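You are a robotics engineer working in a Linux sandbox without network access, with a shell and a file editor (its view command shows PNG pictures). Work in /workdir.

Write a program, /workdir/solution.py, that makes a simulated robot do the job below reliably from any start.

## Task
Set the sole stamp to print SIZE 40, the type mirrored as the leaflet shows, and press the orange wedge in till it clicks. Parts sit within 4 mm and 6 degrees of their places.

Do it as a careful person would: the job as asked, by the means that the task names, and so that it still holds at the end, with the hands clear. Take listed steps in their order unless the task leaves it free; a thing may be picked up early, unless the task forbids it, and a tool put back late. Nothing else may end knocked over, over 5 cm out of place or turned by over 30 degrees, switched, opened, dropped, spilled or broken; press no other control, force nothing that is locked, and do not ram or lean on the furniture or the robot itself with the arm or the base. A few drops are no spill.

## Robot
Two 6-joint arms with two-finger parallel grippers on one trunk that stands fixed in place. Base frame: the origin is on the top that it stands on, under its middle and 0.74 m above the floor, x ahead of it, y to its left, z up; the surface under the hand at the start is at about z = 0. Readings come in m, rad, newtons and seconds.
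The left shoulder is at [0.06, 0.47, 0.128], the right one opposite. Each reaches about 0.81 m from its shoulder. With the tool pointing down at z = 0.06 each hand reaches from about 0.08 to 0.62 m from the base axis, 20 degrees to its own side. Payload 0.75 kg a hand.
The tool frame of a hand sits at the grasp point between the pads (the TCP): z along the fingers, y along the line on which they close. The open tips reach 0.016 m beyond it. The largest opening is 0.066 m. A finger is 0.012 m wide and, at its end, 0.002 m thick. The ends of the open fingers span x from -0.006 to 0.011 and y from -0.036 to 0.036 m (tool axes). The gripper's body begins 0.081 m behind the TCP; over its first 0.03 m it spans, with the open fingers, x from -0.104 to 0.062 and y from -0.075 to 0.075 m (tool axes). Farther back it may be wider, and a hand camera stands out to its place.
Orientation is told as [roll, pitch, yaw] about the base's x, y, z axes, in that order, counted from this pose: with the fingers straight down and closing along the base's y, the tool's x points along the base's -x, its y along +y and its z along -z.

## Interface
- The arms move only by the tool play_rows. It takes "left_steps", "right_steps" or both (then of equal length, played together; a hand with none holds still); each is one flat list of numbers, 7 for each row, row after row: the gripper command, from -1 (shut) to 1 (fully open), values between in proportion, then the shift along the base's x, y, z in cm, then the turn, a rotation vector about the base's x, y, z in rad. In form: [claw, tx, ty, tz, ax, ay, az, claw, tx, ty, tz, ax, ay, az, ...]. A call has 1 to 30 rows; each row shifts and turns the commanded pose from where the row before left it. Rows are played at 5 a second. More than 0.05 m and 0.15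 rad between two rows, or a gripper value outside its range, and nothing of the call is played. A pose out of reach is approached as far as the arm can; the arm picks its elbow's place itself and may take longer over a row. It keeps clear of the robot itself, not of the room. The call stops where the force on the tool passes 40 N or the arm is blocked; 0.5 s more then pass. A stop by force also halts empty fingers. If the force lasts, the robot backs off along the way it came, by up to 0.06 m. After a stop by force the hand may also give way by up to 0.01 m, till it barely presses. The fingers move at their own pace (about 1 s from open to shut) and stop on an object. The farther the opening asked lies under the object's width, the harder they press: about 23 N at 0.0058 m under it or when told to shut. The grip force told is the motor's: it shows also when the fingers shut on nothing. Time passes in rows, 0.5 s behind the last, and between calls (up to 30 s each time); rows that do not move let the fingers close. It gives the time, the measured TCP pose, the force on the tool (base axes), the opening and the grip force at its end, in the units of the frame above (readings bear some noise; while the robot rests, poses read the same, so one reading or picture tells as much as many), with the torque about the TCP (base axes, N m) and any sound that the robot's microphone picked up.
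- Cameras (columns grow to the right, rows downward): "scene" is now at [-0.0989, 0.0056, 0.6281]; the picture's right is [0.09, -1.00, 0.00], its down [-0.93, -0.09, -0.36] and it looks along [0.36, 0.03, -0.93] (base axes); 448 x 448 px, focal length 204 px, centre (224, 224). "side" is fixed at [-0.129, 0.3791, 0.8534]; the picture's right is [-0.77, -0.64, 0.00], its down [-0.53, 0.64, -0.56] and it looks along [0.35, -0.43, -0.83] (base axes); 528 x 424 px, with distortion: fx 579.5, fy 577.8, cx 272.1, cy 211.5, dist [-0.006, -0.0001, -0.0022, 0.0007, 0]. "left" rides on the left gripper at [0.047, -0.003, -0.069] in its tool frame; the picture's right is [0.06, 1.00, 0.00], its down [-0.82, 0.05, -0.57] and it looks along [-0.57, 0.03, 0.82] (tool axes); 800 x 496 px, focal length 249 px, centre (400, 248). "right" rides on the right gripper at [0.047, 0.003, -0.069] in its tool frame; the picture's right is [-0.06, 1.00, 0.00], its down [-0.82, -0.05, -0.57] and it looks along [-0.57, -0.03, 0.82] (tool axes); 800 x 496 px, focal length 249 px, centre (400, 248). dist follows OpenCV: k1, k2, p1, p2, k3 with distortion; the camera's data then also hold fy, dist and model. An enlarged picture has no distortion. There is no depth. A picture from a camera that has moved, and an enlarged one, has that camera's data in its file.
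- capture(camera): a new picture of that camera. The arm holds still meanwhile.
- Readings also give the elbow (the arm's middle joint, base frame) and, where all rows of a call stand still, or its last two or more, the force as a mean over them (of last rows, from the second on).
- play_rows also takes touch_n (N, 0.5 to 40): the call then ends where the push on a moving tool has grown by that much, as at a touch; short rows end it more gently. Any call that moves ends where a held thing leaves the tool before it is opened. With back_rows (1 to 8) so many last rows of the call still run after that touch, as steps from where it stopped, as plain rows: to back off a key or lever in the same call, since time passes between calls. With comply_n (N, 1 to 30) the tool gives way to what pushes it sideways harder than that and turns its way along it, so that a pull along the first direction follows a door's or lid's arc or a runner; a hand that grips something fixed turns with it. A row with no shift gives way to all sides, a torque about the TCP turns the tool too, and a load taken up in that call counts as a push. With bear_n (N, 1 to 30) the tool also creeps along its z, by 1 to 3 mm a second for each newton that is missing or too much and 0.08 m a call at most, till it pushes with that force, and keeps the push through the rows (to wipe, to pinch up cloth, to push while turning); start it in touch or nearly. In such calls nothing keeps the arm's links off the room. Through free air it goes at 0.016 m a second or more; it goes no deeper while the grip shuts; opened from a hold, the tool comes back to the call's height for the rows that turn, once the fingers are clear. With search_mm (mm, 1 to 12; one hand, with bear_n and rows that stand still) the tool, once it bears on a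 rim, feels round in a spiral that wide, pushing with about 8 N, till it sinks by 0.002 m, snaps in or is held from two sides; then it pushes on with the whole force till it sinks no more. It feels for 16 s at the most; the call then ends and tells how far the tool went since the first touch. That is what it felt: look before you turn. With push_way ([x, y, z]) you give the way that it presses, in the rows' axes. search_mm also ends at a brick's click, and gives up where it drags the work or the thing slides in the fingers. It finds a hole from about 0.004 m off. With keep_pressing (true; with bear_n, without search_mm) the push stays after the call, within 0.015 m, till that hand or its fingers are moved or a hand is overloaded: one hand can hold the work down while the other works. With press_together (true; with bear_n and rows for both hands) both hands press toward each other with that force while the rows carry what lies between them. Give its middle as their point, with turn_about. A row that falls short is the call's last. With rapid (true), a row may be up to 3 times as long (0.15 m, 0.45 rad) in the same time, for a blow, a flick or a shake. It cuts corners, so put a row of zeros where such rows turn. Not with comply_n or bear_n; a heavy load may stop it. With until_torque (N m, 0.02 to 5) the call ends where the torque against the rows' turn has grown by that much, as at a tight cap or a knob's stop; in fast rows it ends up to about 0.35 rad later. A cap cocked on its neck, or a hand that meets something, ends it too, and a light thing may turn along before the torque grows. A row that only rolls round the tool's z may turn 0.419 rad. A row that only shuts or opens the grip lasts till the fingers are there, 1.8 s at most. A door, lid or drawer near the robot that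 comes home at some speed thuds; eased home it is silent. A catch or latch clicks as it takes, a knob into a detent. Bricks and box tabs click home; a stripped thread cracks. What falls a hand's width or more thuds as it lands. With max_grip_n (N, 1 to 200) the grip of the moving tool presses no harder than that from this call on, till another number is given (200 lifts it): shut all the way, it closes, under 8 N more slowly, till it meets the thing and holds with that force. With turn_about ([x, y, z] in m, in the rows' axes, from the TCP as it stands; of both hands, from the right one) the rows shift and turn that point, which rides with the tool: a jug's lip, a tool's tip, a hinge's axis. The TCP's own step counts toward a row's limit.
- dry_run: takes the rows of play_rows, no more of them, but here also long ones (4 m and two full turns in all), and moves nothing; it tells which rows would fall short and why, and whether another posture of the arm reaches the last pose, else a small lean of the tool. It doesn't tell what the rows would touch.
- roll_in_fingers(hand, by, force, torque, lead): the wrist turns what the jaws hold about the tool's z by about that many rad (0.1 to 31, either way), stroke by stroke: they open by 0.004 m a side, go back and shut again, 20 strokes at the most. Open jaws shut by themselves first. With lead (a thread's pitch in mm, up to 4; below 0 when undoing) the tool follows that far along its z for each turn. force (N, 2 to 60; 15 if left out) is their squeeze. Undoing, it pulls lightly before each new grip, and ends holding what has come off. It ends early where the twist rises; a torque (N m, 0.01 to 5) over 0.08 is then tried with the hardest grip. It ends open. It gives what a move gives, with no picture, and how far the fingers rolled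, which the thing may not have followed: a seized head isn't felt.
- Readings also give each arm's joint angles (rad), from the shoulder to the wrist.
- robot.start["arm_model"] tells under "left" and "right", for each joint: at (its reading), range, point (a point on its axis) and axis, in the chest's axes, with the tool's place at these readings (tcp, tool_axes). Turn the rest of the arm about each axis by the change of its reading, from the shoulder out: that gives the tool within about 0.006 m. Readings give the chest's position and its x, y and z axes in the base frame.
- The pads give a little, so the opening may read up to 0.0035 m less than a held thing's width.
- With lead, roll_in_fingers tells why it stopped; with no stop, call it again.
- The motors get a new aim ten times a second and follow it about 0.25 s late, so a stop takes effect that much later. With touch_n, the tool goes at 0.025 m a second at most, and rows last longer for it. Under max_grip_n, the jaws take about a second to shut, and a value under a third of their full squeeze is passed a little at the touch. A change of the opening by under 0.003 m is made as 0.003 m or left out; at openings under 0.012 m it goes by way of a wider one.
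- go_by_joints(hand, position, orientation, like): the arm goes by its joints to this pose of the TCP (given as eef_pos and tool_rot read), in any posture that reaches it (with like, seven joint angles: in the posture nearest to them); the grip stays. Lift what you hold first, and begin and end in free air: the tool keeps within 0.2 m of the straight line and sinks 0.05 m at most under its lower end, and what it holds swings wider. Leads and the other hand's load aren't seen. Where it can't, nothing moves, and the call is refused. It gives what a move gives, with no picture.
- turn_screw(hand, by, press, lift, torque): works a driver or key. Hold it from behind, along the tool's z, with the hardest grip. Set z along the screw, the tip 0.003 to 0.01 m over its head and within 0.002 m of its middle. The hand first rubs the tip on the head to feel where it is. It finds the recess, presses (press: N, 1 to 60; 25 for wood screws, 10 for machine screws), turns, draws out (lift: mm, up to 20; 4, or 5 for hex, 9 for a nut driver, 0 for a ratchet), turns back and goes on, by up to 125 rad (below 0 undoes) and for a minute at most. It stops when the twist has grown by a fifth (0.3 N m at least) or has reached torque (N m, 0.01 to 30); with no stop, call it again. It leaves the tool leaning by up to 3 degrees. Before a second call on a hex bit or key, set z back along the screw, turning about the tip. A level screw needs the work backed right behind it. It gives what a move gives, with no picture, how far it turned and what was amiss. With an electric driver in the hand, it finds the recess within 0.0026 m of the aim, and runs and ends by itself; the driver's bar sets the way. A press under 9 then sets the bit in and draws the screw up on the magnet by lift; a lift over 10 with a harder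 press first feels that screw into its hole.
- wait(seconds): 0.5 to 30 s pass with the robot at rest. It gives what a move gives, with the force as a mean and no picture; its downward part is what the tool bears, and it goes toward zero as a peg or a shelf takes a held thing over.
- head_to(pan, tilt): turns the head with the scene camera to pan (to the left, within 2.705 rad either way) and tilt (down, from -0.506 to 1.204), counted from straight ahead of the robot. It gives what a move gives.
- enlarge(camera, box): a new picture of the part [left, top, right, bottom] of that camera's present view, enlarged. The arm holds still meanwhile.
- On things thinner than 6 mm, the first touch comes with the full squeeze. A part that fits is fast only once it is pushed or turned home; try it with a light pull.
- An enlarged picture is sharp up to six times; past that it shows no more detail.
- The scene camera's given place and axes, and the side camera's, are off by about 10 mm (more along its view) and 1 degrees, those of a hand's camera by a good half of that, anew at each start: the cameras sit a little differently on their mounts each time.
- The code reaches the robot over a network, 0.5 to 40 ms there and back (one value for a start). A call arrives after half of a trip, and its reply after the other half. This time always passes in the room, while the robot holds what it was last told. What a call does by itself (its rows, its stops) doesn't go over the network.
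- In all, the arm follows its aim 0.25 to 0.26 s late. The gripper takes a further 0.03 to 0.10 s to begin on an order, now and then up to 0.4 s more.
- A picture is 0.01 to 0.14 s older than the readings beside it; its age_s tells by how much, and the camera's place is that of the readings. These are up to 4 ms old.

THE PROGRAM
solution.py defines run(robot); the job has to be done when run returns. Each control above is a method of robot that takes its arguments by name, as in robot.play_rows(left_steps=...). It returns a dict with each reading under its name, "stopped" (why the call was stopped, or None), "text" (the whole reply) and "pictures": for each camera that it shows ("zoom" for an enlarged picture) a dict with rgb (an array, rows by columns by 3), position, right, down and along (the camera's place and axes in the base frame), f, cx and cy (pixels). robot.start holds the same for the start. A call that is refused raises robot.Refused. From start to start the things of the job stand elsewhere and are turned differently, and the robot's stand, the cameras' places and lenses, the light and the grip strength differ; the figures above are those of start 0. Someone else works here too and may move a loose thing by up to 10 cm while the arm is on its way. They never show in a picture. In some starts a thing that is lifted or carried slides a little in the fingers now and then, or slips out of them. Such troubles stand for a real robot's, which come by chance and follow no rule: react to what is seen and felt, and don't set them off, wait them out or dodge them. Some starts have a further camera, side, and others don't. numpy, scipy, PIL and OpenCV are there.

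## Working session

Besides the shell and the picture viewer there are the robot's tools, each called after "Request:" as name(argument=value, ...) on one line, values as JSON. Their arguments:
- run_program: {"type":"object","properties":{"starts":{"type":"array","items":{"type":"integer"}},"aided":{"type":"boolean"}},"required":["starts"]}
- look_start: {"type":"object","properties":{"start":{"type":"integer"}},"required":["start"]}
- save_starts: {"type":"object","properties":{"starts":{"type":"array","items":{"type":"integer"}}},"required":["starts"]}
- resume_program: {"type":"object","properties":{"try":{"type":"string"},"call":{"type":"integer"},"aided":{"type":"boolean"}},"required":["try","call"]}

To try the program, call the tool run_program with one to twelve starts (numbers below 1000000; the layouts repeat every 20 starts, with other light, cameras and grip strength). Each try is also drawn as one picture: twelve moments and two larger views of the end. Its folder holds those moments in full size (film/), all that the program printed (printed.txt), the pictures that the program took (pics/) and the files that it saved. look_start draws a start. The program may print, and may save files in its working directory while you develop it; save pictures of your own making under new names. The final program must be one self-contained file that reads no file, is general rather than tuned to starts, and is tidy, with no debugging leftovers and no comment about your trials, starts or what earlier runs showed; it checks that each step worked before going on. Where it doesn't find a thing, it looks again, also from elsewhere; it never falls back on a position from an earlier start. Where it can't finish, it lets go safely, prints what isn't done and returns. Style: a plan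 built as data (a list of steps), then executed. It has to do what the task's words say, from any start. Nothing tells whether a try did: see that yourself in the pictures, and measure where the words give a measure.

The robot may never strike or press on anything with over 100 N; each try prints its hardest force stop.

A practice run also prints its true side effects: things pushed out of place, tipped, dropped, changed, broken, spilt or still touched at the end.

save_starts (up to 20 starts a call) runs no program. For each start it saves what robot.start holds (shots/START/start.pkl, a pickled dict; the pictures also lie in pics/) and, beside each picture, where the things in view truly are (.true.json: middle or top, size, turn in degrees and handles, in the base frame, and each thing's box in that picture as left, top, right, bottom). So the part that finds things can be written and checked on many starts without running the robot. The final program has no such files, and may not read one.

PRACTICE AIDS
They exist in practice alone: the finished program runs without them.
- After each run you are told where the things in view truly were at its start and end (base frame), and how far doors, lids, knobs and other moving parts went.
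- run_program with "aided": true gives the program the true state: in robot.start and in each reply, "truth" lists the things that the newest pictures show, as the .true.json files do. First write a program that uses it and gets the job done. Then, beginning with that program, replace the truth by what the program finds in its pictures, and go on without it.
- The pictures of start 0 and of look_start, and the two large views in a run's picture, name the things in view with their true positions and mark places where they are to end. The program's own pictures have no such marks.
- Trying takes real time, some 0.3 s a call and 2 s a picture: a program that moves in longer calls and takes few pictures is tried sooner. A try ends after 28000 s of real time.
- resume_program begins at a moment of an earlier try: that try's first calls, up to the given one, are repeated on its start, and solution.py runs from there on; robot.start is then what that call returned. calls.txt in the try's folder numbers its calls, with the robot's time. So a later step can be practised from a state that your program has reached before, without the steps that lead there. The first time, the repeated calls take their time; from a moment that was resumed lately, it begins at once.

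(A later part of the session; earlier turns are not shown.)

```bash
cd /workdir && ls shots/0 shots/0/pics 2>/dev/null; python3 - <<'EOF'
import json,glob
f=sorted(glob.glob('/workdir/shots/0/**/*scene*.true.json',recursive=True))
print(f)
d=json.load(open(f[0]))
for t in (d if isinstance(d,list) else d.get('things',d)):
    s=json.dumps(t)
    if 'wedge' in s or 'holder' in s or 'place' in s: print(s[:600])
EOF
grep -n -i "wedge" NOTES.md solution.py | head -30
```

```text
shots/0:
pics
start.pkl

shots/0/pics:
000_left.json
000_left.png
000_left.true.json
000_right.json
000_right.png
000_right.true.json
000_scene.json
000_scene.png
000_scene.true.json
000_side.json
000_side.png
000_side.true.json
['/workdir/shots/0/pics/000_scene.true.json']
{"name": "type holder", "centre": [0.247, 0.021, 0.014], "size": [0.17, 0.094, 0.028], "yaw": -174.0, "tilt": 0, "foot_top_z": [0.0, 0.028], "box": [215, 168, 243, 215]}
{"name": "lock wedge", "centre": [0.313, 0.164, 0.016], "size": [0.016, 0.022, 0.034], "yaw": -11.0, "tilt": 90, "foot_top_z": [0.008, 0.024], "box": [186, 166, 196, 177]}
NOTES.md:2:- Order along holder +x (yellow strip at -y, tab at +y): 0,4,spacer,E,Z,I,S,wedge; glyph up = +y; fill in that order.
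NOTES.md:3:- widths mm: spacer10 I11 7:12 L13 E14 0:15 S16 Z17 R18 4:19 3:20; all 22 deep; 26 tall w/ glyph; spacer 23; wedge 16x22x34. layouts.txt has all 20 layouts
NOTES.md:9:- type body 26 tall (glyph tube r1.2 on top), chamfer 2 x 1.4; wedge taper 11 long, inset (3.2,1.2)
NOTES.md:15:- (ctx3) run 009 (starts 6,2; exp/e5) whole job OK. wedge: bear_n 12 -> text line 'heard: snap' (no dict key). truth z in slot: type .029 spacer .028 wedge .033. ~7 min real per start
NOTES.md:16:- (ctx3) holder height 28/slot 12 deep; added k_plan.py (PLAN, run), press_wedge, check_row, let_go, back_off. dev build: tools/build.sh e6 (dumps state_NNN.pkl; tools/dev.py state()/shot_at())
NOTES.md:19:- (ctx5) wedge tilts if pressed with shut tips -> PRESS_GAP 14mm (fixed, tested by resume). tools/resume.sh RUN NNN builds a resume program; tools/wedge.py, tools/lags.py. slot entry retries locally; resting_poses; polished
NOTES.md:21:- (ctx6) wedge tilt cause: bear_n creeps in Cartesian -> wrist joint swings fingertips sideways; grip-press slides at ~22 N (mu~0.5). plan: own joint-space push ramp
solution.py:1:"""Sets the sole stamp to print SIZE 40 and locks the row with the orange wedge.
solution.py:301:    Part("wedge", 16, two_way=True, height=34, taper=11, inset=(3.2, 1.2), cue=ORANGE),
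solution.py:304:ROW = (*TYPE, "wedge")
solution.py:985:         "orange": [PARTS["wedge"]], "grey": [PARTS["spacer"]]}
solution.py:987:          "orange": [Body(PARTS["wedge"].corners * (1, 1, end), ORANGE) for end in (1, -1)],
solution.py:1331:                and -4.5 * MM < z < (9 * MM if part.name == "wedge" else 3.5 * MM))
solution.py:2247:        if name != "wedge":
solution.py:2316:    def press_wedge(self):
solution.py:2317:        """Push on the wedge, harder and harder, till it clicks; the fingertips stand apart to keep it upright."""
solution.py:2318:        wedge = self.world.piece("wedge")
solution.py:2319:        holds = pressing_holds(self.world, self.arms, wedge)
solution.py:2323:        self.travel(arm, raised(wedge.T @ hold, height=CRUISE + 8 * MM))
solution.py:2324:        self.examine(arm, wedge)
solution.py:2325:        if self.is_set("wedge"):
solution.py:2327:            top = levelled(wedge.T) @ hold
solution.py:2400:    setting("wedge"),
solution.py:2401:    Step("press the wedge in till it clicks", Job.press_wedge, Job.locked),
solution.py:2433:        print("Done: the type is set and the wedge has clicked in.")
```

View /workdir/start0/pics/000_side.png

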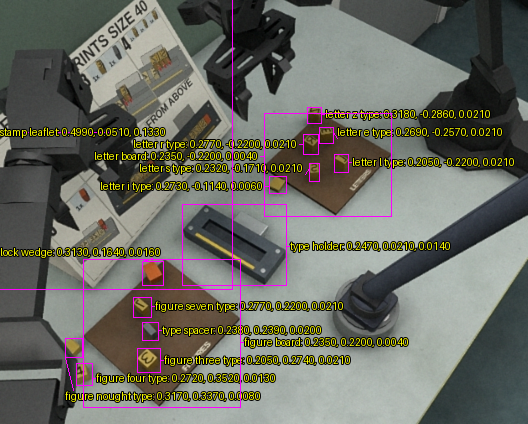

